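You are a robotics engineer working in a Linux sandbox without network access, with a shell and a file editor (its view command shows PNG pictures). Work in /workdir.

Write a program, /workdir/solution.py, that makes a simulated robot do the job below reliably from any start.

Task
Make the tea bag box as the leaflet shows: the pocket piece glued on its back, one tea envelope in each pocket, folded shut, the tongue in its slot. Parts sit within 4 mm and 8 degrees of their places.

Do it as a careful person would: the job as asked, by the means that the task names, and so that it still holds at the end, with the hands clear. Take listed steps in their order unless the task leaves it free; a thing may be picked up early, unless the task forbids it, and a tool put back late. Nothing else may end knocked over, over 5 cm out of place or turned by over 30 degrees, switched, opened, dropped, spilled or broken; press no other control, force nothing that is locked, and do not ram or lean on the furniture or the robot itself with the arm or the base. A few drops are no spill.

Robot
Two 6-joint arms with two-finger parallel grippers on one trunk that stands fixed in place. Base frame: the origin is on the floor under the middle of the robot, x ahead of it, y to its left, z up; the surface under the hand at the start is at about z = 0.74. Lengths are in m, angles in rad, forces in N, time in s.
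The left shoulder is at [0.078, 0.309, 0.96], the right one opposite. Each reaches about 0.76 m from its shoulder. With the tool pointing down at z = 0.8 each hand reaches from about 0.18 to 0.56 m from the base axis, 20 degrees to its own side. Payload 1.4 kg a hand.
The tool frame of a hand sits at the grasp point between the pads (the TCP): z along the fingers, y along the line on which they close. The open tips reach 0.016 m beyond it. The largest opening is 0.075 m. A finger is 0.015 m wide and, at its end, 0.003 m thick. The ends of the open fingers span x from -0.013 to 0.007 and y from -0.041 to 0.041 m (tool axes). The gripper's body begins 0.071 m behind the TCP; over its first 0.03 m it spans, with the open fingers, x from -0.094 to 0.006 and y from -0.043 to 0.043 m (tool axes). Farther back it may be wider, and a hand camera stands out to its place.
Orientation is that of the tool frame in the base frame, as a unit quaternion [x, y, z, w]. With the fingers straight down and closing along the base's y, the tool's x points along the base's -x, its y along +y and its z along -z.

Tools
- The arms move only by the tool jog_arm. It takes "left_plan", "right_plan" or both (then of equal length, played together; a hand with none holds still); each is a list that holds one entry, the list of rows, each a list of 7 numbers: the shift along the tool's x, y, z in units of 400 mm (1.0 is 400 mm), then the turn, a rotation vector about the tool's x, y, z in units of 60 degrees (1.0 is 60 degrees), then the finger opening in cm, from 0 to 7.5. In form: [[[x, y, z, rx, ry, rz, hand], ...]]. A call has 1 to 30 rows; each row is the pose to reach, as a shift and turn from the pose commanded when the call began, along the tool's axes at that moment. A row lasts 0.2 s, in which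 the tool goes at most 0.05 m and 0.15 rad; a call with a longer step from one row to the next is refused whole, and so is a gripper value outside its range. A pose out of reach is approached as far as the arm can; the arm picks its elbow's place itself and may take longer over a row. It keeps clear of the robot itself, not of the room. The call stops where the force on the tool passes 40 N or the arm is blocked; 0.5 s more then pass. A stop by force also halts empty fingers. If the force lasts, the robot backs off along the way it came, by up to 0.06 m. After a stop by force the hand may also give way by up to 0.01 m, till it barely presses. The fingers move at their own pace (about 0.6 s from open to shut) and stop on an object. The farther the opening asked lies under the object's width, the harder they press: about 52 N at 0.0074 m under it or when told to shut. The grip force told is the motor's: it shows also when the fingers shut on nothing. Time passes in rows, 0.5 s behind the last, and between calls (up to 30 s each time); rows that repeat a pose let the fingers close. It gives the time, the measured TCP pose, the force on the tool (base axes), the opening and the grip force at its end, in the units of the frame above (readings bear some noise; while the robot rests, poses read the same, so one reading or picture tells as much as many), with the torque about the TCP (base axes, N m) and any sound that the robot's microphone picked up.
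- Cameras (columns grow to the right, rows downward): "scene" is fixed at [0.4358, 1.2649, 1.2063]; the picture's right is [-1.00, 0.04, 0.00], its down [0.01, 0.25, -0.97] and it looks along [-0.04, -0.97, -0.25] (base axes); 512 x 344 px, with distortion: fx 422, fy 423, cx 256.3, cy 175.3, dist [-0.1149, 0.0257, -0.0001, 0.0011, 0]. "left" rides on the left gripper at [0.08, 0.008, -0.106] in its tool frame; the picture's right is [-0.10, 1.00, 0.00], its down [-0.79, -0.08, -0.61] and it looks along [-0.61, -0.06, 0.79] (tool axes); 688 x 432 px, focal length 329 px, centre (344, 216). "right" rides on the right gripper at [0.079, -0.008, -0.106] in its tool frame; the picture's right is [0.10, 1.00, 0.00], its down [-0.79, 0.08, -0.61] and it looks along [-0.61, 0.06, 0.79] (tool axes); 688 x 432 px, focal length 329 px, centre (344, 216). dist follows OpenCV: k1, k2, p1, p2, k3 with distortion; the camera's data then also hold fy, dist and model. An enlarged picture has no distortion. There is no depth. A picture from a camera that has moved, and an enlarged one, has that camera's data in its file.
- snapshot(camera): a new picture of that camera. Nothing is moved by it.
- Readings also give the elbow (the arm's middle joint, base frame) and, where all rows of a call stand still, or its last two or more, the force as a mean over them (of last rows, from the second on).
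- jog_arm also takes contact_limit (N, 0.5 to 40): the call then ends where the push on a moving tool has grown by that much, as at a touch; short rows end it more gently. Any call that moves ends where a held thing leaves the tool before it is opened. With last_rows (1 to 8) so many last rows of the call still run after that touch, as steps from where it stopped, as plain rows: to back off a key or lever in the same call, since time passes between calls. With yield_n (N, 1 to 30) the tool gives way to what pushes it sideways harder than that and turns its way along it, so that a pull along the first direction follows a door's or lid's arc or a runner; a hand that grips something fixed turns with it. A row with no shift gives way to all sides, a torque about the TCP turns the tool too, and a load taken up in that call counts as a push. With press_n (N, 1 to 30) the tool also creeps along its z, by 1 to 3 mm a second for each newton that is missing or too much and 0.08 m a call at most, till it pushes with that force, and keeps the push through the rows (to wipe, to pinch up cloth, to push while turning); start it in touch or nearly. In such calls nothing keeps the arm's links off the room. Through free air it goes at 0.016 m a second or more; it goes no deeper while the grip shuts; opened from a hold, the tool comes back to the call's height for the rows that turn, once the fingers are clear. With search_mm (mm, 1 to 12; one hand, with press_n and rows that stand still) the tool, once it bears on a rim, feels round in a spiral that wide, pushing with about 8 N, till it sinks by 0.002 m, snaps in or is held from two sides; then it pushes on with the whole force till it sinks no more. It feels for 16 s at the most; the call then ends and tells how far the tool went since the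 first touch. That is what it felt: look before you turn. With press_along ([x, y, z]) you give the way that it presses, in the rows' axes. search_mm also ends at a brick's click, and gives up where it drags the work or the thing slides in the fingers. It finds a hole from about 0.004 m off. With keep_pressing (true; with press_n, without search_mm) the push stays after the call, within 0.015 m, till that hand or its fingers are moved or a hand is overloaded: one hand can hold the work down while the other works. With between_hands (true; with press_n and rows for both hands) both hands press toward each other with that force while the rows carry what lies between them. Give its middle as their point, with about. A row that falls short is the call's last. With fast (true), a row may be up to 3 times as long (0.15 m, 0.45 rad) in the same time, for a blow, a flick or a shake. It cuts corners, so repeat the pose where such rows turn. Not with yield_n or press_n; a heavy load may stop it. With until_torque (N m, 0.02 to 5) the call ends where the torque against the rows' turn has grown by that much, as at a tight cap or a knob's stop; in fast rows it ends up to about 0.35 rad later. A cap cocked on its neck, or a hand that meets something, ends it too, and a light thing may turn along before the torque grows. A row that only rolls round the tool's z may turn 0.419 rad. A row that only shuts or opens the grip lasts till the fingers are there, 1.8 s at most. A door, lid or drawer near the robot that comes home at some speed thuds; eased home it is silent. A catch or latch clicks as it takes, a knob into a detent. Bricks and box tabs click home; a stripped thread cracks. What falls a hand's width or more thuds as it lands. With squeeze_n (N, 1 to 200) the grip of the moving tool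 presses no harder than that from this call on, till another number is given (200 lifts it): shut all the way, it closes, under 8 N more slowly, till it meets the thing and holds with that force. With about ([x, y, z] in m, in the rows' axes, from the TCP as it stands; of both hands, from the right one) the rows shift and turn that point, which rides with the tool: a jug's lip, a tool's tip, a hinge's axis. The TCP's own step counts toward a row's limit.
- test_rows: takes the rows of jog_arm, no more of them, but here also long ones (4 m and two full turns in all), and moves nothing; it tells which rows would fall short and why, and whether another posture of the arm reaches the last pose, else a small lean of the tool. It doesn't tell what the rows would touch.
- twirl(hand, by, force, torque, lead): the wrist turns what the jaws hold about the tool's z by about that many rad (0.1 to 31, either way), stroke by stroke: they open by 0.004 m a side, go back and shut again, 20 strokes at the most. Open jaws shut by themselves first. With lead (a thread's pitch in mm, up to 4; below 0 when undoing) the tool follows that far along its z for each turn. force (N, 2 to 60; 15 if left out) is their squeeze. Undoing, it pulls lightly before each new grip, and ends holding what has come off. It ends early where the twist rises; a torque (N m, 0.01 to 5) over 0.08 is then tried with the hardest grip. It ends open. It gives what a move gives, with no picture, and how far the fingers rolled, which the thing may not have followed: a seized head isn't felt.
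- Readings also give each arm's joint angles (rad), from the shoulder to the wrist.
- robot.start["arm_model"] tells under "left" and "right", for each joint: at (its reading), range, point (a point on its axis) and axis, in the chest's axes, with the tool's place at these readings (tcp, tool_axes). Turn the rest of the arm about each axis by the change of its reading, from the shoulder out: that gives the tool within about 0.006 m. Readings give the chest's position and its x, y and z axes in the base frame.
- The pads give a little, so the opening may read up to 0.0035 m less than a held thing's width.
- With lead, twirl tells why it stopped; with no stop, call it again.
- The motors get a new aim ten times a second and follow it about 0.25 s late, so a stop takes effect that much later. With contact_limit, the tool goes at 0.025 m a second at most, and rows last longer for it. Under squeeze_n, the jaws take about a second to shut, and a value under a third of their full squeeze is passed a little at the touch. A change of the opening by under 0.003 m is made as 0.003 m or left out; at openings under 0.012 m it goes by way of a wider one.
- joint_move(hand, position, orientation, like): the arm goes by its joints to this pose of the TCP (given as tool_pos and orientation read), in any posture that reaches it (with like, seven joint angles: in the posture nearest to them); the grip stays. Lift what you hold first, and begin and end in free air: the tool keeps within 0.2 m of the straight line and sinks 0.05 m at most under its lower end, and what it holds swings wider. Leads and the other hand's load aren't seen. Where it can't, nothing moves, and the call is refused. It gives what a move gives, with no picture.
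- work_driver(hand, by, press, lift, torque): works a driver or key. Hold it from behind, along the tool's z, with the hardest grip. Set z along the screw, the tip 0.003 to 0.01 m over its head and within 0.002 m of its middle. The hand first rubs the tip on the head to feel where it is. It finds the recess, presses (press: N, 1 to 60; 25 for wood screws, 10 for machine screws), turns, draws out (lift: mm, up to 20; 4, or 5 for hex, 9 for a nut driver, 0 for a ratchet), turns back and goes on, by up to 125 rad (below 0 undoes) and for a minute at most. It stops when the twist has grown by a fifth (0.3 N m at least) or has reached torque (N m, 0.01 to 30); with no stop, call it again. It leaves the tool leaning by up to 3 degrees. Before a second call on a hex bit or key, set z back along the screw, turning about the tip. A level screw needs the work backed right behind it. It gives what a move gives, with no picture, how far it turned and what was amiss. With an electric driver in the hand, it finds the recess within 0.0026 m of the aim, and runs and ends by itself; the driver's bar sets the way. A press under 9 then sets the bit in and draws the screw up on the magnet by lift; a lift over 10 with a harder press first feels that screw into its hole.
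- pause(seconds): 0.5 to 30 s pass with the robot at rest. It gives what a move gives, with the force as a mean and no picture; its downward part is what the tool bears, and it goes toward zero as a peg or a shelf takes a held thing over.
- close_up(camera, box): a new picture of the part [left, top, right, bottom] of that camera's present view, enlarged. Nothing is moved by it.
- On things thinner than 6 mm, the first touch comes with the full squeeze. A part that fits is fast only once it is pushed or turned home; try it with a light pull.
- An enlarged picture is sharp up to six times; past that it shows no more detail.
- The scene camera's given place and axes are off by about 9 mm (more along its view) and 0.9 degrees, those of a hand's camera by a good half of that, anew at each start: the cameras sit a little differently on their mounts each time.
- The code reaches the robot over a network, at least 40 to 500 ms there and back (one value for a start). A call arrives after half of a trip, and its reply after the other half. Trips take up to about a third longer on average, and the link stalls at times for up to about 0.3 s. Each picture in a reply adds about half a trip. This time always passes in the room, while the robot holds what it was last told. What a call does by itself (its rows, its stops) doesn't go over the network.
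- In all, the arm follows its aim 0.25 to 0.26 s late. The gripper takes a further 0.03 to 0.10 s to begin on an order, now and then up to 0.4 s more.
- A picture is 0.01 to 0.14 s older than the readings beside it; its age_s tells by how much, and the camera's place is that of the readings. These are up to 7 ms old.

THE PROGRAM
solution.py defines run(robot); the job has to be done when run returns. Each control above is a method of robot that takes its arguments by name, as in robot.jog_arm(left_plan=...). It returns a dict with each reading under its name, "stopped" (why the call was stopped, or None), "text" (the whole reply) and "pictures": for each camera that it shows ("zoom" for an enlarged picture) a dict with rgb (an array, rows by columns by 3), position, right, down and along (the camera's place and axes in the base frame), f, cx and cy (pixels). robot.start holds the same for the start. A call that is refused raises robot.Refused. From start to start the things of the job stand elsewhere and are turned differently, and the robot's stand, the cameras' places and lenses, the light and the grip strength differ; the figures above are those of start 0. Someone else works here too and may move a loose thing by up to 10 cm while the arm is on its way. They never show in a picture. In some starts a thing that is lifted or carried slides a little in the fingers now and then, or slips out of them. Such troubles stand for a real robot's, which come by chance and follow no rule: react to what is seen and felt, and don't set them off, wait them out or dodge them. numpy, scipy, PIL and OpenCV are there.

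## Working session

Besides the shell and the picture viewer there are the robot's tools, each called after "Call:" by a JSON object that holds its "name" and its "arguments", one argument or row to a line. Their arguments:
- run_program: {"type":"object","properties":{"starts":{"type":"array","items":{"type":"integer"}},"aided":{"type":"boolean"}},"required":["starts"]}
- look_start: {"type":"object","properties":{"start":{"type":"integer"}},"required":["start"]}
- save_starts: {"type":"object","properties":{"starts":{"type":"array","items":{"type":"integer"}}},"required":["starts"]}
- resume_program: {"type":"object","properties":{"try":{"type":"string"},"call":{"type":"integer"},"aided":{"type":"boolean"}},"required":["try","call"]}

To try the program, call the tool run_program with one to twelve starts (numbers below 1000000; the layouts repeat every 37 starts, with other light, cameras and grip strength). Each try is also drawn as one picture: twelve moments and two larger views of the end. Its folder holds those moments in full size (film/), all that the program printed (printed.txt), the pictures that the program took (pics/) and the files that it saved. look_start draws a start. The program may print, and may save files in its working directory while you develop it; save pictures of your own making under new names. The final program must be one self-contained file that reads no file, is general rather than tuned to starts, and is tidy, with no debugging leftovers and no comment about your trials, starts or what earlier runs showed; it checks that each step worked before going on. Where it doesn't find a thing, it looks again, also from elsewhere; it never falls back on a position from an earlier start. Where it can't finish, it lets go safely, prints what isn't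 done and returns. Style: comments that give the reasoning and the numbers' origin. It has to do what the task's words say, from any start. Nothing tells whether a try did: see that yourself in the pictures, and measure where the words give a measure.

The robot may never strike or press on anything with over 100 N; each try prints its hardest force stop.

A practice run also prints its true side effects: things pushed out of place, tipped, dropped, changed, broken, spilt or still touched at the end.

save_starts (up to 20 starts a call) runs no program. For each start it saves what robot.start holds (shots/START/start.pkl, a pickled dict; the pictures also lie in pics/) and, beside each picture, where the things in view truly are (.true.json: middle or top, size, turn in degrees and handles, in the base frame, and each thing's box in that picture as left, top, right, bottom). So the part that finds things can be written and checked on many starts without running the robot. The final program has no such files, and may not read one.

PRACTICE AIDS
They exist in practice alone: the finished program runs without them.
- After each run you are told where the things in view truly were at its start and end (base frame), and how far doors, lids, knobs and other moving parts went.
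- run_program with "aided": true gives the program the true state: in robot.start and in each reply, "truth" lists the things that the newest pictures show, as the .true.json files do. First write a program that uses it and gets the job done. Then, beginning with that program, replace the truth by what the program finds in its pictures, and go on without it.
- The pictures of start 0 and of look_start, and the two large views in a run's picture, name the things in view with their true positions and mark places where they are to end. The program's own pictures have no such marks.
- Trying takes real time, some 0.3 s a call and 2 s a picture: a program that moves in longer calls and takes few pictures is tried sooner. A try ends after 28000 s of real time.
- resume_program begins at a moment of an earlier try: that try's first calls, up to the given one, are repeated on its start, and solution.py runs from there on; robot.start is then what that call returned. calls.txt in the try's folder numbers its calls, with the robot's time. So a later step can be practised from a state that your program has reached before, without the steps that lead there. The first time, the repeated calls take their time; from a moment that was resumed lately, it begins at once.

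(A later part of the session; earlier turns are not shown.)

```bash
cd /workdir; cat m3.py; for r in 135_start33 135_start116 135_start28; do echo $r; cut -c1-110 runs/$r/out.txt | tail -50 | head -48; done
```

```text
def main(job):
    job.survey()
    def close_on(arm, name):
        r = job.robot
        rows = lambda cm, n=2: [[[0, 0, 0, 0, 0, 0, cm]] * n]
        key = arm.hand
        for lim, top, low, n in ((200, 7.2, 6.85, 10), (200, 7.13, 6.81, 12), (200, 7.1, 6.78, 12), (7, 7.1, 6.78, 12), (200, 7.07, 6.75, 10)):
            out = []
            for rep in range(n):
                r.jog_arm(**{key + "_plan": rows(7.5)}, squeeze_n=200)
                a = r.jog_arm(**{key + "_plan": rows(top)}, squeeze_n=lim)
                x = r.jog_arm(**{key + "_plan": rows(low, 3)}, squeeze_n=lim)
                out.append('%.1f>%.1f/%.1f' % (a[key + '_width'] * 1000, x[key + '_width'] * 1000, x[key + '_gripper_force']))
            note("EXP", lim, low, *out)
        raise Trouble("done")
    job.close_on = close_on
    try: job.lay_piece()
    except Trouble as t: note("TROUBLE", t)
135_start33
#35 t58   view right 146 1.0 0.9939 ([415.9  56.3 744.7] mm, [ 2.8 -1.5 64. ] deg) 7
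#39 t62   view right 146 1.0 0.9966 ([417.4  58.3 740.6] mm, [ 2.1 -1.8 63.5] deg) 8
#42 t69   view right 146 1.0 1.0 ([414.1  61.6 747.1] mm, [ 2.1 -1.6 63.7] deg) 9
#45 t74   view right 146 1.0 0.9948 ([412.6  59.3 748.8] mm, [ 2.5 -1.3 64.2] deg) 10
#48 t78   view right 146 0.8333 0.9874 ([406.   62.6 745.1] mm, [ 4.1 -0.9 65. ] deg) 11
#52 t83   view right 146 1.0 0.0 None 11
#56 t87   view right 146 1.0 0.9928 ([407.9  62.6 742.7] mm, [ 3.7 -1.3 64.2] deg) 12
#64 t100   view left 34 1.0 1.0 ([411.7  51.1 744. ] mm, [ 0.1 -1.2 66. ] deg) 1
#67 t103   view left 61 1.0 0.9835 ([407.2  42.  743.8] mm, [-0.9 -1.2 65.9] deg) 2
#70 t106   view left 61 1.0 1.0 ([408.3  49.  746. ] mm, [-0.3 -0.9 66.2] deg) 3
#73 t109   view left 61 1.0 0.9786 ([406.5  43.1 745. ] mm, [-1.  -1.1 66.2] deg) 4
#77 t114   view left 61 1.0 0.9858 ([409.9  47.3 745.2] mm, [-0.3 -1.3 65.8] deg) 5
#80 t117   view left 61 1.0 0.9878 ([410.9  54.9 741.5] mm, [ 0.2 -1.5 65.7] deg) 6
#83 t120   view left 61 1.0 0.9929 ([410.8  47.1 746.4] mm, [-0.7 -0.9 66. ] deg) 7
#86 t123   view left 61 1.0 0.9847 ([408.6  43.5 745.4] mm, [-0.9 -1.5 65.9] deg) 8
#89 t126   view left 61 1.0 0.9803 ([411.1  48.8 745.3] mm, [-0.5 -0.8 65.8] deg) 9
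#92 t130   view left 61 0.8333 0.9721 ([405.8  43.2 744.1] mm, [-0.9 -0.9 66.5] deg) 10
#95 t136   view left 61 0.6667 0.9959 ([416.7  49.  748.3] mm, [ 0.5 -1.4 66.1] deg) 11
#98 t141   view left 61 0.8333 1.0 ([410.1  57.8 740.6] mm, [ 0.7 -1.  65.6] deg) 12
#98 t141 calibrated ([409.2  46.2 741.5] mm, [ 0.   0.  65.2] deg) [0.72 0.89 1.12] [0.02 0.03 0.28 0.03] [-0.
#98 t141    left [ 0.14 -0.39 -0.4 1.86 -1.37 -0.61] [ 0.98 1.6 -6.92 -4.78 -6.16] [-10.48 1.82 6.81] [-0.43 0
#98 t141    right [ 0.2 -0.5 0.36 1.87 1.37 -1.37] [ -0.8 -1.25 0.65 -11.72 -9.73] [-5.85 -0.58 0.3 ] [-0.12 0
#98 t141   edge 0.17 [0.27 0.02]
#102 t149   spot left piece 0.9111 ([348.3 353.4 791.7] mm, [-111.8   29.1  111.1] deg)
#102 t149   ease look at the bottle 2.7477
#105 t152   sight bottle 0.5371 ([458.3 294.8 759.8] mm, [-0.1  0.  -0.1] deg) [ 0.6 1.14 -0.17]
#108 t156   spot right green 0.7455 ([ 482.  -167.5  778.7] mm, [ 5.5 89.2 -5.5] deg)
#108 t156   spot right yellow 0.9828 ([ 298.5 -146.6  779.8] mm, [ 5.8 90.9 -5.5] deg)
#108 t156   spot right purple 0.8302 ([ 393.  -157.3  775.4] mm, [ 5.7 88.9 -6.4] deg)
#109 t158   ease take the piece 1.4976
#113 t162   sight piece 0.8586 ([347.9 353.4 789.4] mm, [-111.4   27.7  111.9] deg) [-0.4 -0.02 -2.29]
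#121 t169   sight piece 0.9167 ([347.9 353.6 789.4] mm, [-111.5   27.   112.2] deg) [-0.04 0.19 -0.04]
#155 t206 EXP 200 6.85 72.1>68.5/2.4 72.1>68.5/2.3 72.1>68.5/2.9 72.1>68.5/2.3 72.1>68.5/3.1 72.1>68.5/2.5 72.
#191 t246 EXP 200 6.81 71.1>68.5/2.8 71.1>68.5/2.9 71.1>68.5/3.1 71.1>68.5/3.1 71.1>68.5/3.1 71.1>68.5/3.0 71.
#197 t252    !! ['stopped in row 3 (left hand): the held thing left the tool; the commanded pose is now the me
#200 t256    !! ['stopped in row 3 (left hand): the held thing left the tool; the commanded pose is now the me
#203 t259    !! ['stopped in row 3 (left hand): the held thing left the tool; the commanded pose is now the me
#206 t262    !! ['stopped in row 3 (left hand): the held thing left the tool; the commanded pose is now the me
#212 t268    !! ['stopped in row 3 (left hand): the held thing left the tool; the commanded pose is now the me
#215 t272    !! ['stopped in row 3 (left hand): the held thing left the tool; the commanded pose is now the me
#218 t275    !! ['stopped in row 3 (left hand): the held thing left the tool; the commanded pose is now the me
#221 t278    !! ['stopped in row 3 (left hand): the held thing left the tool; the commanded pose is now the me
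#224 t282    !! ['stopped in row 3 (left hand): the held thing left the tool; the commanded pose is now the me
#227 t285    !! ['stopped in row 3 (left hand): the held thing left the tool; the commanded pose is now the me
#227 t285 EXP 200 6.78 71.6>68.3/4.6 71.1>67.5/10.2 71.1>67.5/10.4 71.1>67.5/10.2 71.1>67.5/10.0 71.6>68.3/3.8
#230 t288    !! ['heard: crack']
#263 t325 EXP 7 6.78 72.1>68.2/0.1 72.1>68.0/0.0 72.1>68.0/0.0 71.1>67.0/0.1 71.1>67.0/0.2 71.1>67.0/0.1 71.1>
#293 t359 EXP 200 6.75 71.1>68.0/0.1 71.1>68.0/0.0 71.1>68.0/0.1 71.1>68.0/0.1 71.1>68.0/0.0 71.1>68.0/0.2 71.
135_start116
#40 t62   view right 142 1.0 0.9925 ([430.7  42.  739.4] mm, [   3.5   -4.2 -151.7] deg) 8
#43 t69   view right 142 0.8333 0.9928 ([427.9  32.  736.7] mm, [   2.3    0.2 -151.1] deg) 9
#46 t74   view right 142 1.0 0.9854 ([423.1  29.5 722.3] mm, [   4.4   -2.8 -152. ] deg) 10
#49 t78   view right 142 1.0 0.9667 ([422.5  29.  725.5] mm, [   3.3   -1.5 -151.2] deg) 11
#53 t87   view right 142 1.0 0.9935 ([432.4  40.  736. ] mm, [   3.8   -4.5 -151.8] deg) 12
#59 t98   view left 35 1.0 0.9961 ([420.5  33.3 730.7] mm, [  -4.     3.  -154.5] deg) 1
#63 t104   view left 62 1.0 0.9963 ([422.8  32.6 737.3] mm, [  -3.8    1.8 -153.8] deg) 2
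#67 t109   view left 62 1.0 0.991 ([423.7  34.3 729.5] mm, [  -2.9    3.8 -154.7] deg) 3
#71 t114   view left 62 1.0 0.9913 ([422.4  36.2 734.5] mm, [  -2.6    4.2 -154.2] deg) 4
#76 t120   view left 62 1.0 1.0 ([418.1  27.5 734.8] mm, [  -3.7    1.5 -153.8] deg) 5
#79 t124   view left 62 1.0 1.0 ([421.8  35.9 733.5] mm, [  -4.     3.9 -154.6] deg) 6
#83 t129   view left 62 0.8333 0.996 ([429.5  36.3 727.3] mm, [  -1.9   -8.3 -154.1] deg) 7
#87 t134   view left 62 0.8333 0.9823 ([423.2  36.1 738. ] mm, [  -2.6    2.1 -154. ] deg) 8
#91 t138   view left 62 0.8333 0.9857 ([425.6  32.1 736.3] mm, [  -2.9    3.  -154.4] deg) 9
#94 t142   view left 62 0.8333 0.9968 ([423.  34. 730.] mm, [  -3.8    3.3 -154.6] deg) 10
#97 t150   view left 62 0.6667 0.0 None 10
#100 t157   view left 62 1.0 0.9925 ([421.7  33.  730.6] mm, [  -4.3    3.7 -155. ] deg) 11
#104 t162   view left 62 0.8333 0.9819 ([419.2  28.9 736.3] mm, [  -4.1    2.  -154. ] deg) 12
#104 t162 calibrated ([423.   26.  741.5] mm, [  -0.    -0.  -153.5] deg) [ 0.85 1.21 14.75] [ 0.03 0.02 0.14 
#104 t162    left [-0.06 0.44 0.34 -2.53 0.42 0.64] [-11.46 3.5 -4.08 -17.54 -21.51] [-3.97 -3.34 0.1 ] [-0.5 
#104 t162    right [-0.62 -1.4 0.68 1.97 -2.12 1.93] [11.13 -2.96 -3.96 7.22 8.88] [ 4.84 4.55 -8.65] [ 0.34 -
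#104 t162   edge 0.224 [0.33 0.03]
#107 t170   spot left piece 0.7948 ([413.5 277.6 789.7] mm, [-124.2    5.6  125. ] deg)
#107 t170   ease look at the bottle 2.3629
#110 t174   sight bottle 0.9291 ([533.2 262.1 760.2] mm, [-0.1  0.   0.4] deg) [-4.37 -4.24 0.2 ]
#113 t178   spot right green 0.549 ([ 509.  -202.   782.8] mm, [ 122.6    9.5 -122.3] deg)
#113 t178   spot right yellow 1.0 ([ 334.8 -235.3  779.1] mm, [-8.7 91.   8.3] deg)
#113 t178   spot right purple 0.6588 ([ 424.4 -217.4  779.2] mm, [-8.5 89.3  8.7] deg)
#116 t181   spot right green 0.601 ([ 512.4 -199.5  779.8] mm, [-9.  89.3  8.9] deg)
#116 t181   spot right purple 0.7143 ([ 426.  -216.4  776.7] mm, [-8.2 88.9  8.2] deg)
#119 t185   spot right green 0.601 ([ 512.4 -199.5  779.8] mm, [-9.  89.3  8.9] deg)
#119 t185   spot right purple 0.7143 ([ 426.  -216.4  776.7] mm, [-8.2 88.9  8.2] deg)
#123 t192   spot right green 0.66 ([ 512.9 -199.   779.5] mm, [-9.1 89.4  9.8] deg)
#123 t192   spot right purple 0.7143 ([ 426.  -216.4  776.7] mm, [-8.2 88.9  8.2] deg)
#127 t197   spot right green 0.7049 ([ 514.6 -201.   778.4] mm, [ 123.1   10.8 -120.9] deg)
#127 t197   spot right purple 0.7143 ([ 426.  -216.4  776.7] mm, [-8.2 88.9  8.2] deg)
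#128 t200   ease take the piece 1.4295
#131 t204   sight piece 0.863 ([411.2 274.7 788.7] mm, [-125.1    6.3  125.2] deg) [-2.29 -2.95 -1.01]
#138 t211   sight piece 0.9156 ([412.4 275.  788.4] mm, [-125.3    4.8  125.8] deg) [ 1.18 0.37 -0.3 ]
#146 t218   sight piece 0.9099 ([413.  275.1 788.4] mm, [-125.2    5.1  125.9] deg) [0.55 0.1 0.05]
#153 t226    !! ['stopped in row 3 (left hand): the held thing left the tool; the commanded pose is now the me
#180 t261 EXP 200 6.85 72.1>68.6/3.9 71.6>67.8/8.8 71.8>67.8/8.8 71.8>67.8/8.5 71.8>67.8/8.6 71.8>67.8/9.6 71.
#192 t276    !! ['stopped in row 3 (left hand): the held thing left the tool; the commanded pose is now the me
#198 t283    !! ['heard: crack', 'stopped in row 3 (left hand): the held thing left the tool; the commanded po
#216 t305 EXP 200 6.81 71.0>68.6/4.0 71.6>67.8/9.6 70.7>68.6/4.2 71.6>67.8/10.0 70.7>68.6/4.6 71.6>68.3/0.0 71
#252 t349 EXP 200 6.78 71.0>68.0/0.2 71.0>68.0/0.0 71.0>68.0/0.0 71.0>68.0/0.0 71.0>68.0/0.2 71.0>68.0/0.0 71.
#288 t395 EXP 7 6.78 72.1>69.1/0.0 72.1>68.0/0.1 72.1>69.1/0.0 72.1>69.1/0.0 71.0>67.0/0.2 72.1>69.1/0.0 71.0>
#318 t433 EXP 200 6.75 70.7>67.8/0.1 70.7>67.8/0.0 70.7>67.8/0.0 70.7>67.8/0.0 70.7>67.8/0.2 70.7>67.8/0.1 70.
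135_start28
#78 t145   view left 41 0.8333 1.0 ([349.4  55.1 744.3] mm, [ 0.   0.2 60.2] deg) 7
#81 t152   view left 41 0.6667 0.9648 ([351.4  60.4 741.9] mm, [ 1.3  0.2 59.8] deg) 8
#85 t160   view left 41 0.8333 0.9969 ([349.7  54.7 745.3] mm, [-0.3 -0.5 59.5] deg) 9
#89 t165   view left 41 0.8333 0.0 None 9
#92 t170   view left 41 0.8333 0.996 ([351.1  63.4 739.8] mm, [ 1.6  0.1 59.5] deg) 10
#96 t176   view left 41 0.8333 0.9819 ([350.5  53.2 744.3] mm, [-0.2 -0.3 60. ] deg) 11
#100 t185   view left 41 0.6667 0.9963 ([357.4  58.2 746.9] mm, [ 0.4 -0.6 59.6] deg) 12
#100 t185 calibrated ([343.8  56.  741.5] mm, [ 0.   0.  58.6] deg) [0.55 0.64 1.07] [-0.03 0.02 0.26 0.1 ] [-
#100 t185    left [ 0.19 0.89 -0.2 0.75 -1.31 -1.2 ] [ -5.03 2.45 -8.97 -7.58 -30.6 ] [-4.35 -0.88 4.75] [-0.0
#100 t185    right [-0.07 -0.51 0.08 3.93 0.56 2.43] [ 5.69 -2.08 -1.37 -10.97 -0.03] [-0.79 -0.57 3.19] [-0.1
#100 t185   edge 0.138 [0.36 0.01]
#103 t194   spot left piece 0.8564 ([297.6 404.4 786.5] mm, [-120.7   15.3  120. ] deg)
#103 t194   ease look at the bottle 2.734
#106 t198   sight bottle 0.8339 ([416.2 372.5 760. ] mm, [-0.2  0.   0.3] deg) [-2.43 -2.36 -0.05]
#109 t203   spot right green 0.6111 ([ 417.4 -164.4  776. ] mm, [-12.1  88.6  13. ] deg)
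#109 t203   spot right yellow 0.9661 ([ 240.4 -212.7  779.7] mm, [-11.5  85.9  11.8] deg)
#109 t203   spot right purple 0.6833 ([ 325.9 -187.8  779.5] mm, [-11.9  88.7  11.9] deg)
#113 t208   spot right green 0.6271 ([ 418.6 -161.8  774.1] mm, [-11.5  88.7  11.7] deg)
#113 t208   spot right purple 0.6833 ([ 325.9 -187.8  779.5] mm, [-11.9  88.7  11.9] deg)
#116 t212   spot right green 0.6271 ([ 418.6 -161.8  774.1] mm, [-11.5  88.7  11.7] deg)
#116 t212   spot right purple 0.6833 ([ 325.9 -187.8  779.5] mm, [-11.9  88.7  11.9] deg)
#120 t219   spot right green 0.6441 ([ 413.1 -163.1  779.7] mm, [-12.5  89.2  12.4] deg)
#120 t219   spot right purple 0.9167 ([ 328.4 -188.8  780.4] mm, [-11.9  86.   12.5] deg)
#124 t225   spot right green 0.6441 ([ 413.1 -163.1  779.7] mm, [-12.5  89.2  12.4] deg)
#125 t228   ease take the piece 1.2779
#128 t231   sight piece 0.8854 ([297.6 401.8 786.8] mm, [-120.4   14.3  120.1] deg) [ 0.06 -2.57 0.32]
#134 t238   sight piece 0.9714 ([297.8 402.1 788. ] mm, [-119.9   14.2  120.4] deg) [0.17 0.35 1.14]
#168 t283 EXP 200 6.85 72.0>68.6/2.7 72.0>68.6/2.8 72.0>68.6/2.7 72.0>68.6/3.0 72.0>68.6/2.5 72.0>68.6/2.5 72.
#204 t331 EXP 200 6.81 70.9>68.6/2.2 70.9>68.6/2.9 70.9>68.6/2.4 70.9>68.6/2.5 70.9>68.6/2.7 70.9>68.6/2.8 70.
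#207 t335    !! ['stopped in row 3 (left hand): the held thing left the tool; the commanded pose is now the me
#210 t339    !! ['stopped in row 3 (left hand): the held thing left the tool; the commanded pose is now the me
#213 t343    !! ['stopped in row 3 (left hand): the held thing left the tool; the commanded pose is now the me
#216 t347    !! ['stopped in row 3 (left hand): the held thing left the tool; the commanded pose is now the me
#219 t350    !! ['stopped in row 3 (left hand): the held thing left the tool; the commanded pose is now the me
#222 t354    !! ['stopped in row 3 (left hand): the held thing left the tool; the commanded pose is now the me
#225 t358    !! ['stopped in row 3 (left hand): the held thing left the tool; the commanded pose is now the me
#228 t362    !! ['stopped in row 3 (left hand): the held thing left the tool; the commanded pose is now the me
#231 t366    !! ['stopped in row 3 (left hand): the held thing left the tool; the commanded pose is now the me
#234 t369    !! ['stopped in row 3 (left hand): the held thing left the tool; the commanded pose is now the me
#237 t373    !! ['stopped in row 3 (left hand): the held thing left the tool; the commanded pose is now the me
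#240 t377    !! ['stopped in row 3 (left hand): the held thing left the tool; the commanded pose is now the me
#240 t377 EXP 200 6.78 70.9>67.3/10.2 70.9>67.3/9.9 70.9>67.3/9.4 70.9>67.3/10.0 70.9>67.3/10.5 70.9>67.3/9.6 
#243 t381    !! ['stopped in row 2 (left hand): the held thing left the tool; the commanded pose is now the me
#246 t385    !! ['stopped in row 2 (left hand): the held thing left the tool; the commanded pose is now the me
#249 t389    !! ['stopped in row 3 (left hand): the held thing left the tool; the commanded pose is now the me
#252 t393    !! ['heard: crack']
#276 t426 EXP 7 6.78 72.0>67.3/10.4 72.0>67.3/9.6 72.0>67.3/10.3 72.0>68.0/0.0 72.0>68.9/0.0 70.9>67.0/0.0 72.
#306 t468 EXP 200 6.75 70.9>68.0/0.0 70.9>68.0/0.1 70.9>68.0/0.1 70.9>68.0/0.2 70.9>68.0/0.1 70.9>68.0/0.2 70.
```

View /tmp/m.png

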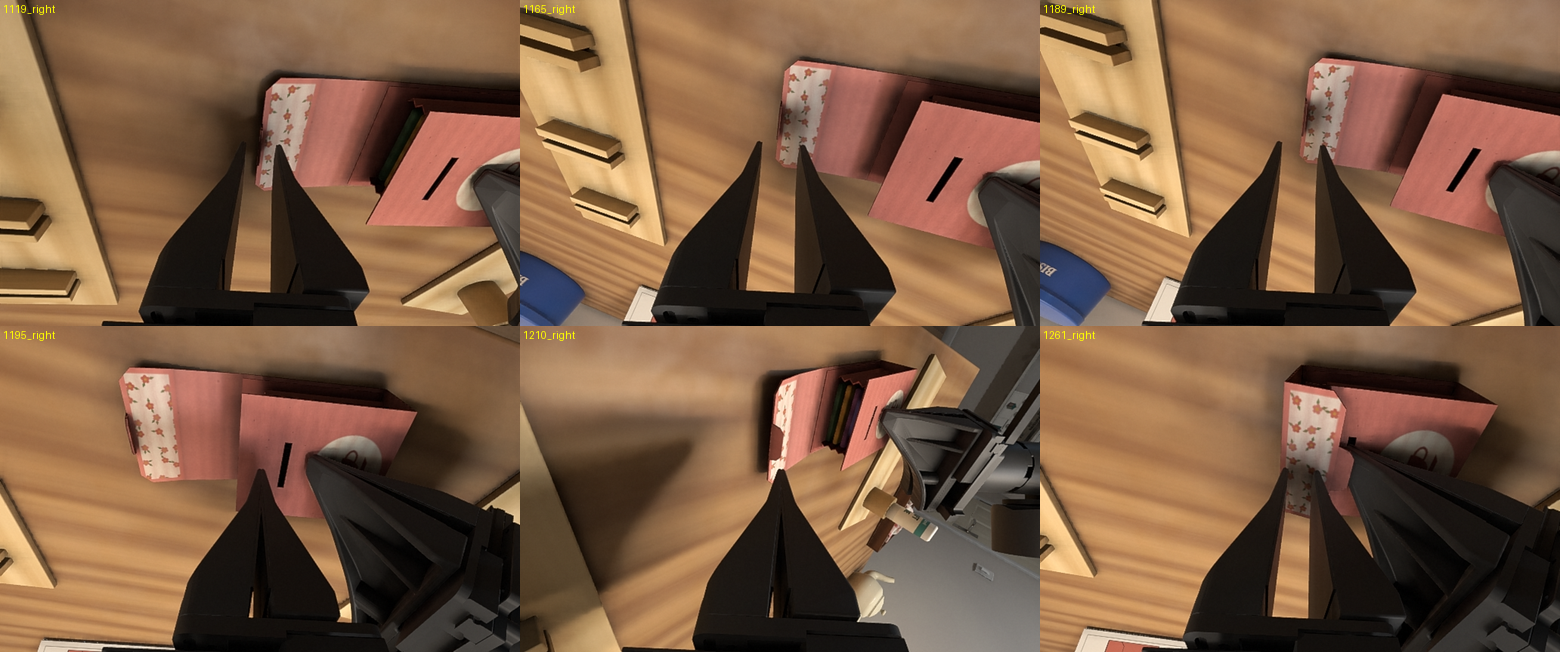

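```bash
cd /workdir; for r in 135_start33 135_start116 135_start28; do echo $r; grep -E "EXP|crack" runs/$r/out.txt | cut -c1-260; done
```

```text
135_start33
#155 t206 EXP 200 6.85 72.1>68.5/2.4 72.1>68.5/2.3 72.1>68.5/2.9 72.1>68.5/2.3 72.1>68.5/3.1 72.1>68.5/2.5 72.1>68.5/2.5 72.1>68.5/2.9 72.1>68.5/2.6 72.1>68.5/2.8
#191 t246 EXP 200 6.81 71.1>68.5/2.8 71.1>68.5/2.9 71.1>68.5/3.1 71.1>68.5/3.1 71.1>68.5/3.1 71.1>68.5/3.0 71.1>68.5/2.8 71.1>68.5/2.7 71.1>68.5/2.6 71.1>68.5/2.7 71.1>68.5/3.4 71.1>68.5/3.0
#227 t285 EXP 200 6.78 71.6>68.3/4.6 71.1>67.5/10.2 71.1>67.5/10.4 71.1>67.5/10.2 71.1>67.5/10.0 71.6>68.3/3.8 71.1>67.5/10.4 71.1>67.5/9.7 71.1>67.3/10.6 71.1>67.5/10.2 71.1>67.5/9.4 71.1>67.5/9.8
#230 t288    !! ['heard: crack']
#263 t325 EXP 7 6.78 72.1>68.2/0.1 72.1>68.0/0.0 72.1>68.0/0.0 71.1>67.0/0.1 71.1>67.0/0.2 71.1>67.0/0.1 71.1>67.0/0.1 71.1>67.0/0.0 71.1>67.0/0.1 71.1>67.0/0.1 71.1>67.0/0.1 71.1>67.0/0.1
#293 t359 EXP 200 6.75 71.1>68.0/0.1 71.1>68.0/0.0 71.1>68.0/0.1 71.1>68.0/0.1 71.1>68.0/0.0 71.1>68.0/0.2 71.1>68.0/0.1 71.1>68.0/0.0 71.1>68.0/0.1 71.1>68.0/0.1
135_start116
#180 t261 EXP 200 6.85 72.1>68.6/3.9 71.6>67.8/8.8 71.8>67.8/8.8 71.8>67.8/8.5 71.8>67.8/8.6 71.8>67.8/9.6 71.8>67.8/9.6 71.8>67.8/9.6 71.8>67.8/9.3 71.8>67.8/9.1
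#198 t283    !! ['heard: crack', 'stopped in row 3 (left hand): the held thing left the tool; the commanded pose is now the measured one']
#216 t305 EXP 200 6.81 71.0>68.6/4.0 71.6>67.8/9.6 70.7>68.6/4.2 71.6>67.8/10.0 70.7>68.6/4.6 71.6>68.3/0.0 71.0>68.0/0.0 71.0>68.0/0.1 71.0>68.0/0.1 71.0>68.0/0.1 71.0>68.0/0.1 71.0>68.0/0.0
#252 t349 EXP 200 6.78 71.0>68.0/0.2 71.0>68.0/0.0 71.0>68.0/0.0 71.0>68.0/0.0 71.0>68.0/0.2 71.0>68.0/0.0 71.0>68.0/0.1 71.0>68.0/0.1 71.0>68.0/0.1 71.0>68.0/0.0 71.0>68.0/0.1 71.0>68.0/0.1
#288 t395 EXP 7 6.78 72.1>69.1/0.0 72.1>68.0/0.1 72.1>69.1/0.0 72.1>69.1/0.0 71.0>67.0/0.2 72.1>69.1/0.0 71.0>68.0/0.0 71.0>67.0/0.0 72.1>69.1/0.0 72.1>69.1/0.0 71.0>67.0/0.0 72.1>66.7/0.1
#318 t433 EXP 200 6.75 70.7>67.8/0.1 70.7>67.8/0.0 70.7>67.8/0.0 70.7>67.8/0.0 70.7>67.8/0.2 70.7>67.8/0.1 70.7>67.8/0.2 70.7>67.8/0.0 70.7>67.8/0.0 70.7>67.8/0.0
135_start28
#168 t283 EXP 200 6.85 72.0>68.6/2.7 72.0>68.6/2.8 72.0>68.6/2.7 72.0>68.6/3.0 72.0>68.6/2.5 72.0>68.6/2.5 72.0>68.6/2.6 72.0>68.6/3.1 72.0>68.6/2.9 72.0>68.6/2.4
#204 t331 EXP 200 6.81 70.9>68.6/2.2 70.9>68.6/2.9 70.9>68.6/2.4 70.9>68.6/2.5 70.9>68.6/2.7 70.9>68.6/2.8 70.9>68.6/2.4 70.9>68.6/2.8 70.9>68.6/2.6 70.9>68.6/2.8 70.9>68.6/2.7 70.9>68.6/2.8
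#240 t377 EXP 200 6.78 70.9>67.3/10.2 70.9>67.3/9.9 70.9>67.3/9.4 70.9>67.3/10.0 70.9>67.3/10.5 70.9>67.3/9.6 70.9>67.3/9.5 70.9>67.3/10.2 70.9>67.3/9.7 70.9>67.5/9.6 70.9>67.3/9.7 70.9>67.3/9.9
#252 t393    !! ['heard: crack']
#276 t426 EXP 7 6.78 72.0>67.3/10.4 72.0>67.3/9.6 72.0>67.3/10.3 72.0>68.0/0.0 72.0>68.9/0.0 70.9>67.0/0.0 72.0>68.0/0.1 70.9>68.0/0.1 70.9>67.0/0.1 70.9>67.0/0.0 70.9>67.0/0.1 70.9>67.0/0.1
#306 t468 EXP 200 6.75 70.9>68.0/0.0 70.9>68.0/0.1 70.9>68.0/0.1 70.9>68.0/0.2 70.9>68.0/0.1 70.9>68.0/0.2 70.9>68.0/0.1 70.9>68.0/0.0 70.9>68.0/0.1 70.9>68.0/0.1
```

```bash
cd /workdir; for r in runs/129_* runs/130_* runs/131_* runs/132_*; do [ -f $r/out.txt ] && { echo -n "$(basename $r): "; grep -E "shut on (piece|box)" $r/out.txt | awk '{ if ($6=="72") printf " | %s", substr($5,1,1); else printf " %.1f>%.1f/%.1f", $6, $7*1000, $8 }'; echo; }; done | cut -c1-330; grep -n "" runs/133_start33/calls.txt | grep -i -B6 -A2 "crack" | cut -c1-200 | head -30; head -3 runs/133_start33/calls.txt | cut -c1-200
```

```text
129_start26: 
130_start79: 
132_start116:  | p 69.0>68.6/3.2 65.1>68.0/5.7 | p 69.0>68.6/3.2 65.1>67.0/7.5 | p 69.0>68.0/0.2 64.9>65.9/8.0 | b 69.0>68.0/0.1 64.9>66.2/7.0
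132_start120:  | p 68.9>68.4/2.9 64.9>68.0/7.3 | p 69.0>68.4/2.0 65.1>67.6/7.4 | b 68.9>69.2/0.3 66.1>67.6/8.1 | b 69.0>68.4/2.6 65.0>68.0/5.4
132_start20:  | p 67.7>68.0/7.0 | p 68.9>68.5/3.5 65.0>67.8/9.5 | b 68.9>68.5/2.7 65.1>68.0/8.0 | b 68.9>68.5/3.2 65.0>67.8/8.5
132_start23:  | p 68.8>69.2/0.6 66.1>68.0/6.9 | p 68.8>69.2/0.0 66.2>68.0/8.6 | p 68.8>69.2/0.6 66.1>68.0/5.3 | p 68.8>68.4/3.6 64.8>68.0/8.1 | p 68.7>68.4/3.2 64.9>67.6/9.1 | p 68.7>68.4/2.8 65.0>68.0/8.5
132_start24:  | p 69.2>68.6/3.1 65.1>67.9/7.7 | p 69.2>68.6/2.8 65.2>67.9/8.4 | b 69.2>68.6/2.6 65.2>67.9/7.9 | b 67.5>67.9/6.2 | b 69.2>68.6/2.3 65.2>68.3/4.2 64.7>68.3/3.9 64.7>68.3/4.1 64.7>68.3/4.3 | b 69.1>68.6/2.0 65.3>67.9/6.8 | b 69.1>68.6/2.7 65.2>67.9/5.9
132_start26:  | p 68.8>68.6/2.9 65.1>68.0/7.6 | p 67.5>68.0/7.2 | b 67.8>67.7/9.6 | b 68.5>68.3/4.3 64.6>68.0/7.5
132_start27:  | p 69.0>68.3/2.5 64.9>67.7/7.7
132_start28:  | p 69.0>68.6/2.8 65.2>67.1/7.4 | p 69.0>68.4/2.5 65.0>67.1/6.5 | p 69.0>68.2/0.6 65.1>67.1/6.9 | p 68.9>68.2/0.9 65.0>67.0/8.0 | b 68.9>68.0/0.5 64.9>66.8/8.0 | b 69.0>68.0/0.1 64.9>66.4/7.8
132_start58:  | p 68.8>69.1/0.1 66.0>68.2/5.8 | p 67.6>67.3/16.0 | b 68.8>68.5/3.3 65.0>67.9/8.0 | b 68.8>68.5/3.6 64.9>67.9/8.2
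132_start59:  | p 68.9>69.1/1.2 65.9>68.3/3.7 64.7>68.3/3.8 64.7>68.3/4.0 64.7>68.3/4.0 | p 68.9>68.5/3.3 65.0>67.8/8.0 | b 68.9>69.1/0.1 66.0>67.9/7.5 | b 68.9>68.5/2.9 65.0>67.8/7.7
132_start62:  | p 68.9>68.5/2.6 65.1>67.8/7.7 | p 67.6>68.2/4.1 64.6>68.2/5.2 | b 68.9>68.5/2.6 65.1>67.8/9.0 | b 67.9>67.8/5.1
132_start66:  | p 68.8>68.5/3.0 65.0>68.2/6.0 | p 68.8>68.5/2.9 65.0>67.9/7.0 | b 68.8>69.1/0.6 66.0>67.9/7.5 | b 68.8>68.8/3.3 65.3>68.2/6.9
1 0.8 s jog_arm
2 1.6 s jog_arm
3 2.8 s jog_arm
```

```bash
cd /workdir; cat src/l_job.py; sed -n '/def raw_view/,/^def /p' dev0.py | head -30; cd runs/133_start31/pics; python3 /workdir/mont.py 2 760 0 1261_*.png 1275_*.png 1392_left.png 1425_right.png
```

```text
# ------------------------------------------------------------------------------------------------
# The job. Each step starts from what is known of the things, so after some trouble the hands back off,
# the things are looked for anew, and the step is simply taken again.
# ------------------------------------------------------------------------------------------------
class Job(Folder):
    def steps(self):
        """What each step does, the things that it needs, and the step."""
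        return [("find the things", [], self.survey),
                ("lay the pocket piece ready", ["box", "piece"], self.lay_piece),
                ("spread the glue", ["box"], self.glue),
                ("set the pocket piece on the back", ["box", "piece"], self.join),
                *((f"put the {name} envelope in", ["box", name], lambda name=name: self.fill(name)) for name in ORDER),
                ("slide the envelopes home", ["box"], self.seat_envelopes),
                ("fold the box shut", ["box"], self.shut)]

    def join(self):
        """The bond is tried by the first lift of the box, so that belongs to this step."""
        if not self.glued:
            self.place_piece()
        self.present_box()

    def back_off(self):
        """Forget what has slipped out, and take both hands up and away from what they were at."""
        for arm in self.arms.values():
            arm.rest()
            for name in [name for name, (hand, _) in self.held.items() if hand == arm.hand]:
                if not arm.gripping:
                    fallen, arm.load = arm.pose @ self.held.pop(name)[1], np.zeros((0, 3))
                    if name == "box":       # it is never carried high, so it lies about where it was held
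                        self.put(name, self.stance(name, fallen)[1])
            if not len(arm.load) and arm.opening > 0:
                arm.fingers(7.5)
            arm.goal, arm.trim = arm.pose, np.zeros(6)
            ways = [arm.goal.shifted(Z * 0.04), arm.goal @ back(0.04)]
            for away in ways if len(arm.load) else ways[::-1]:
                if arm.goal.p[2] < 0.9 and arm.room(away) > 0:
                    arm.go(away, step=0.008)
                    break

    def recover(self, names):
        self.back_off()
        self.angles[:TONGUE] = np.minimum(self.angles[:TONGUE], SPRUNG)
        if self.where.get("box"):
            self.put("box", self.where["box"])
        if "box" in self.held:
            arm, pose = self.arms[self.held["box"][0]], self.arms[self.held["box"][0]].pose @ self.held["box"][1]
            places = sorted(self.places(), key=lambda p: np.linalg.norm(p.minus(pose) * (1, 1, 1, 0, 0, 0.1)))
            pose = first_good(places, lambda p: self.room.ease(arm, [self.tool_for("box", p)], ("table",)), "set the box down")
            self.carry_box(pose)
            self.set_down(pose)
        for arm in (self.left, self.right, self.left):      # either may be in the other's way
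            with contextlib.suppress(Trouble):
                self.park(arm)
        free = [arm for arm in self.arms.values() if not len(arm.load)]
        lost = [name for name in names if name not in self.held and not (name == "piece" and self.glued)]
        if self.angles[BOTTOM] < 15:
            for name in lost:
                self.find([name], free)
        elif not self.find_folded(self.folding_hands(self.where["box"])[1]):
            self.find(lost, free)
            self.find_folded(self.folding_hands(self.where["box"])[1])
        for arm in free:
            self.park(arm)

    def finish(self):
        """Whatever is still held is lowered until it rests and let go, and both hands are taken clear."""
        def release(name):
            arm = self.arms[self.held[name][0]]
            height = (arm.pose @ arm.load)[:, 2].min() - TABLE
            arm.go(arm.goal.shifted(Z * -height), step=0.005, contact_limit=6)
            self.let_go(name, None)

        for action, *arguments in [(self.back_off,), *((release, name) for name in self.held), (self.park, self.left), (self.park, self.right)]:
                action(*arguments)

    def attempt(self, what, needs, step):
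        """Whether a step has worked within five attempts. Besides the troubles that are looked out for, a call
        may be refused or a fit may fail on an odd picture: the answer is the same for all."""
        for again in range(5):
            try:
                if again:
                    self.recover(needs)
                step()
                return True
            except Exception as trouble:
                note("TROUBLE" if isinstance(trouble, Trouble) else "CRASH", what, trouble, tr(*HING, "piece", "envelope", "glue"), traceback.format_exc().split("\n")[-6:-2])  # DEV
                print(f"Trying to {what}: {trouble}.")
        return False

    def work(self):
        steps = self.steps()
        del steps[:getattr(self, "first", 0)]  # DEV
        while steps and self.attempt(*steps[0]):
            note("DONE", steps[0][0], tr("box", "piece", "envelope", "glue")); ck(self, f"s{10 - len(steps)}")  # DEV
            del steps[0]
        self.finish()
        print("Not done: " + "; ".join(what for what, _, _ in steps) + "." if steps else "The box is made.")
def raw_view(job,f):
    "a View of a picture of a final-build run (no calibration)"
    p=pic(f); a=job.arms['left' if 'left' in os.path.basename(f) else 'right']
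    cam=Pose(p['position'],Rotation.from_matrix(np.transpose([p['right'],p['down'],p['along']])).as_matrix())
    a.q=a.chain.inverse(cam@a.given_mount.inv())[0]; return View(a,p)
```

View /tmp/m.png

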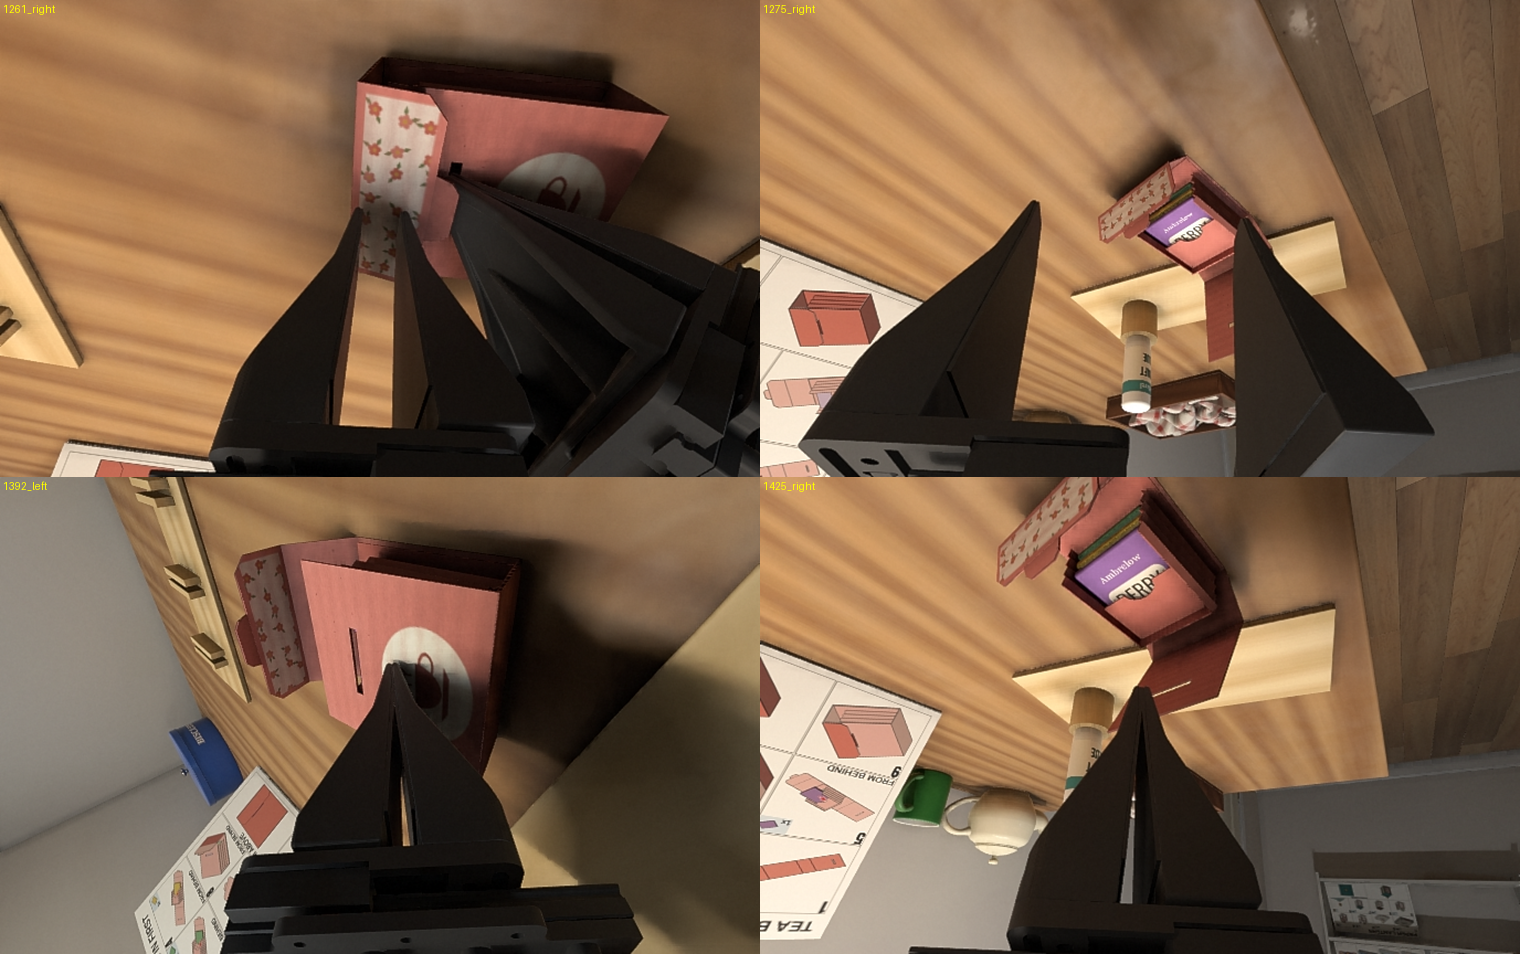

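```bash
cd /workdir; cat runs/133_start33/printed.txt; sed -n '1,400p' runs/133_start33/calls.txt | wc -l; grep -n -A32 "    def play" src/d_arm.py; grep -n -A16 "    def note" src/d_arm.py; sed -n '/^def fit(/,/^def /p' src/c_eyes.py; grep -n -E "^(SLIT|OVAL|PRINT|ROUGH)" src/*.py
```

```text
Trying to lay the pocket piece ready: the fingers have missed the piece.
Trying to lay the pocket piece ready: the piece is not where it was.
Trying to set the pocket piece on the back: the piece has slipped out.
Trying to set the pocket piece on the back: the piece has slipped out.
Trying to set the pocket piece on the back: the piece has slipped out.
Trying to set the pocket piece on the back: the piece has slipped out.
Trying to set the pocket piece on the back: the piece has slipped out.
Not done: set the pocket piece on the back; put the green envelope in; put the yellow envelope in; put the purple envelope in; slide the envelopes home; fold the box shut.
400
109:    def play(self, path, **options):
110-        """Command these joint angles, one a row. False if the call was stopped or fell short."""
111-        for first in range(0, len(path), 30):
112-            origin, part = self.chain.forward(self.command).inv(), path[first:first + 30]
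113-            steps = [origin @ self.chain.forward(q) for q in part]
114-            rows = [[*map(float, step.p / 0.4), *map(float, rotvec(step.R) / np.radians(60)), float(self.opening)]
115-                    for step in steps]
116-            reply = self.robot.jog_arm(**{self.hand + "_plan": [rows]}, **options)
117-            self.note(reply)
118-            self.clicks += "heard: click" in reply["text"]
119-            self.refused = "out of reach" in reply["text"]
120-            if reply["stopped"] or self.refused:
121-                self.command, self.goal = self.q, self.pose
122-                return False
123-            self.command = part[-1]
124-        return True
125-
126-    def through(self, joints, step=0.03, **options):
127-        """Pass through these joint readings, in rows of at most step and 0.12 rad (the limit is 0.15)."""
128-        path, low, high = [self.command], self.chain.limits[:, 0] + 0.005, self.chain.limits[:, 1] - 0.005
129-        for q in joints:
130-            a, b = path[-1], np.clip(q + self.trim, low, high)
131-            poses = [self.chain.forward(a + (b - a) * s) for s in np.linspace(0, 1, 6)]
132-            moves = np.array([n.minus(p) for p, n in zip(poses, poses[1:])]) * 5
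133-            rows = int(max(np.linalg.norm(moves[:, :3], axis=1).max() / step,
134-                           np.linalg.norm(moves[:, 3:], axis=1).max() / 0.12)) + 1
135-            path += [a + (b - a) * (i + 1) / rows for i in range(rows)]
136-        self.goal = self.tool(joints[-1])
137-        return self.play(path[1:], **options)
138-
139-    def go(self, *poses, step=0.02, **options):
140-        """Straight lines from the last goal through these poses. False if the call was stopped."""
141-        joints, at = [], self.goal
42:    def note(self, reply):
43-        read = Pose(reply[self.hand + "_tool_pos"], Rotation.from_quat(reply[self.hand + "_orientation"]).as_matrix())
44-        self.q = self.chain.inverse(read)[0]
45-        self.width, self.squeeze = reply[self.hand + "_width"], reply[self.hand + "_gripper_force"]
46-        self.force, self.time = np.array(reply[self.hand + "_force"]), reply["time"]
47-
48-    def offsets(self, q, error):
49-        """True minus read joint angles."""
50-        tool, points, axes = self.chain.forward(q, True)
51-        lever = tool @ vec(-35, 0, -95) - points
52-        return error[:6] + GIVE * (lever[:, 0] * axes[:, 1] - lever[:, 1] * axes[:, 0])
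53-
54-    def foot(self, error):
55-        R = turn(np.r_[error[9:11], 0])
56-        return Pose(self.chain.base - R @ self.chain.base + error[6:9], R)
57-
58-    def tool(self, q, error=None):
def fit(sights, spread, reaches, extra=None, x=None):
    """Fit parameters x (zero at first, with these standard deviations) to outlines in pictures.
    sights lists (view, shape, colour, place), where place(x) gives the shape's points and the
    camera. Edges are sought within each reach (px) in turn. extra(x) may add more residuals.
    Returns x and, for each sight, the share of its outline that has an edge within 1.5 px."""
    spread = np.asarray(spread, float)
    x = np.zeros(len(spread)) if x is None else x
    for reach in reaches:
        matches, totals = [], []
        for view, shape, colour, place in sights:
            ends, share, pixels, normals = view.outline(shape, *place(x))
            offset = view.edges(colour, pixels, normals, reach) if len(ends) else np.zeros(0)
            ok = np.isfinite(offset)
            matches.append((ends[ok], share[ok], pixels[ok] + normals[ok] * offset[ok, None], normals[ok]))
            totals.append(len(ends))

        def misses(x):
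            result = []
            for (view, _, _, place), (ends, share, found, normals) in zip(sights, matches):
                points, camera = place(x)
                result.append(np.sum((view.pixels(along(points, ends, share), camera) - found) * normals, 1))
            return result

        def residuals(x):
            return np.concatenate(misses(x) + [x / spread] + ([extra(x)] if extra else []))

        count, r = sum(len(m[0]) for m in matches), residuals(x)
        slopes = np.array([(residuals(x + step) - r) * 100 for step in np.diag(spread / 100)]).T
        # Least squares on the linear model, reweighted so that stray edges lose their say.
        change, weights = np.zeros(len(x)), np.ones(len(r))
        for scale in np.geomspace(reach, max(0.5, reach / 8), 6):
            weights[:count] = 1 / np.sqrt(1 + ((r + slopes @ change)[:count] / scale) ** 2) / max(1, reach / 4)
            change = np.linalg.lstsq(slopes * weights[:, None], -r * weights, rcond=None)[0]
        x = x + change * spread
    return x, np.array([np.sum(np.abs(m) < 1.5) / max(total, 25) for m, total in zip(misses(x), totals)])


FINE, ROUGH = (5, 3, 2), (18, 12, 8, 5, 3, 2)
# What is left open for a thing on the table: the arm's own error in height and tilt is small.
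ON_TABLE = (0.02, 0.02, 0.0008, 0.005, 0.005, 0.3)
UNMOVED = (0.002, 0.002, 0.0015, 0.005, 0.005, 0.03)
ROUGHLY_ON_TABLE = (0.03, 0.03, 0.004, 0.02, 0.02, 0.3)


def locate(views, shape, colour, pose, spread=ON_TABLE, reaches=ROUGH, points=None):
src/b_shapes.py:98:SLIT = Shape([np.c_[oblong(-2, 2, 15.5), np.zeros(4)]])
src/b_shapes.py:99:OVAL = Shape([[(36.6 + 21.2 * np.cos(a), 24.2 * np.sin(a), 0) for a in np.radians(range(0, 360, 10))]])
src/b_shapes.py:101:PRINT = Shape([[(-27, -37, 0), (-7, -37, 0), (-3, -33, 0), (-3, 33, 0), (-7, 37, 0), (-27, 37, 0)]])
src/c_eyes.py:218:ROUGHLY_ON_TABLE = (0.03, 0.03, 0.004, 0.02, 0.02, 0.3)
```

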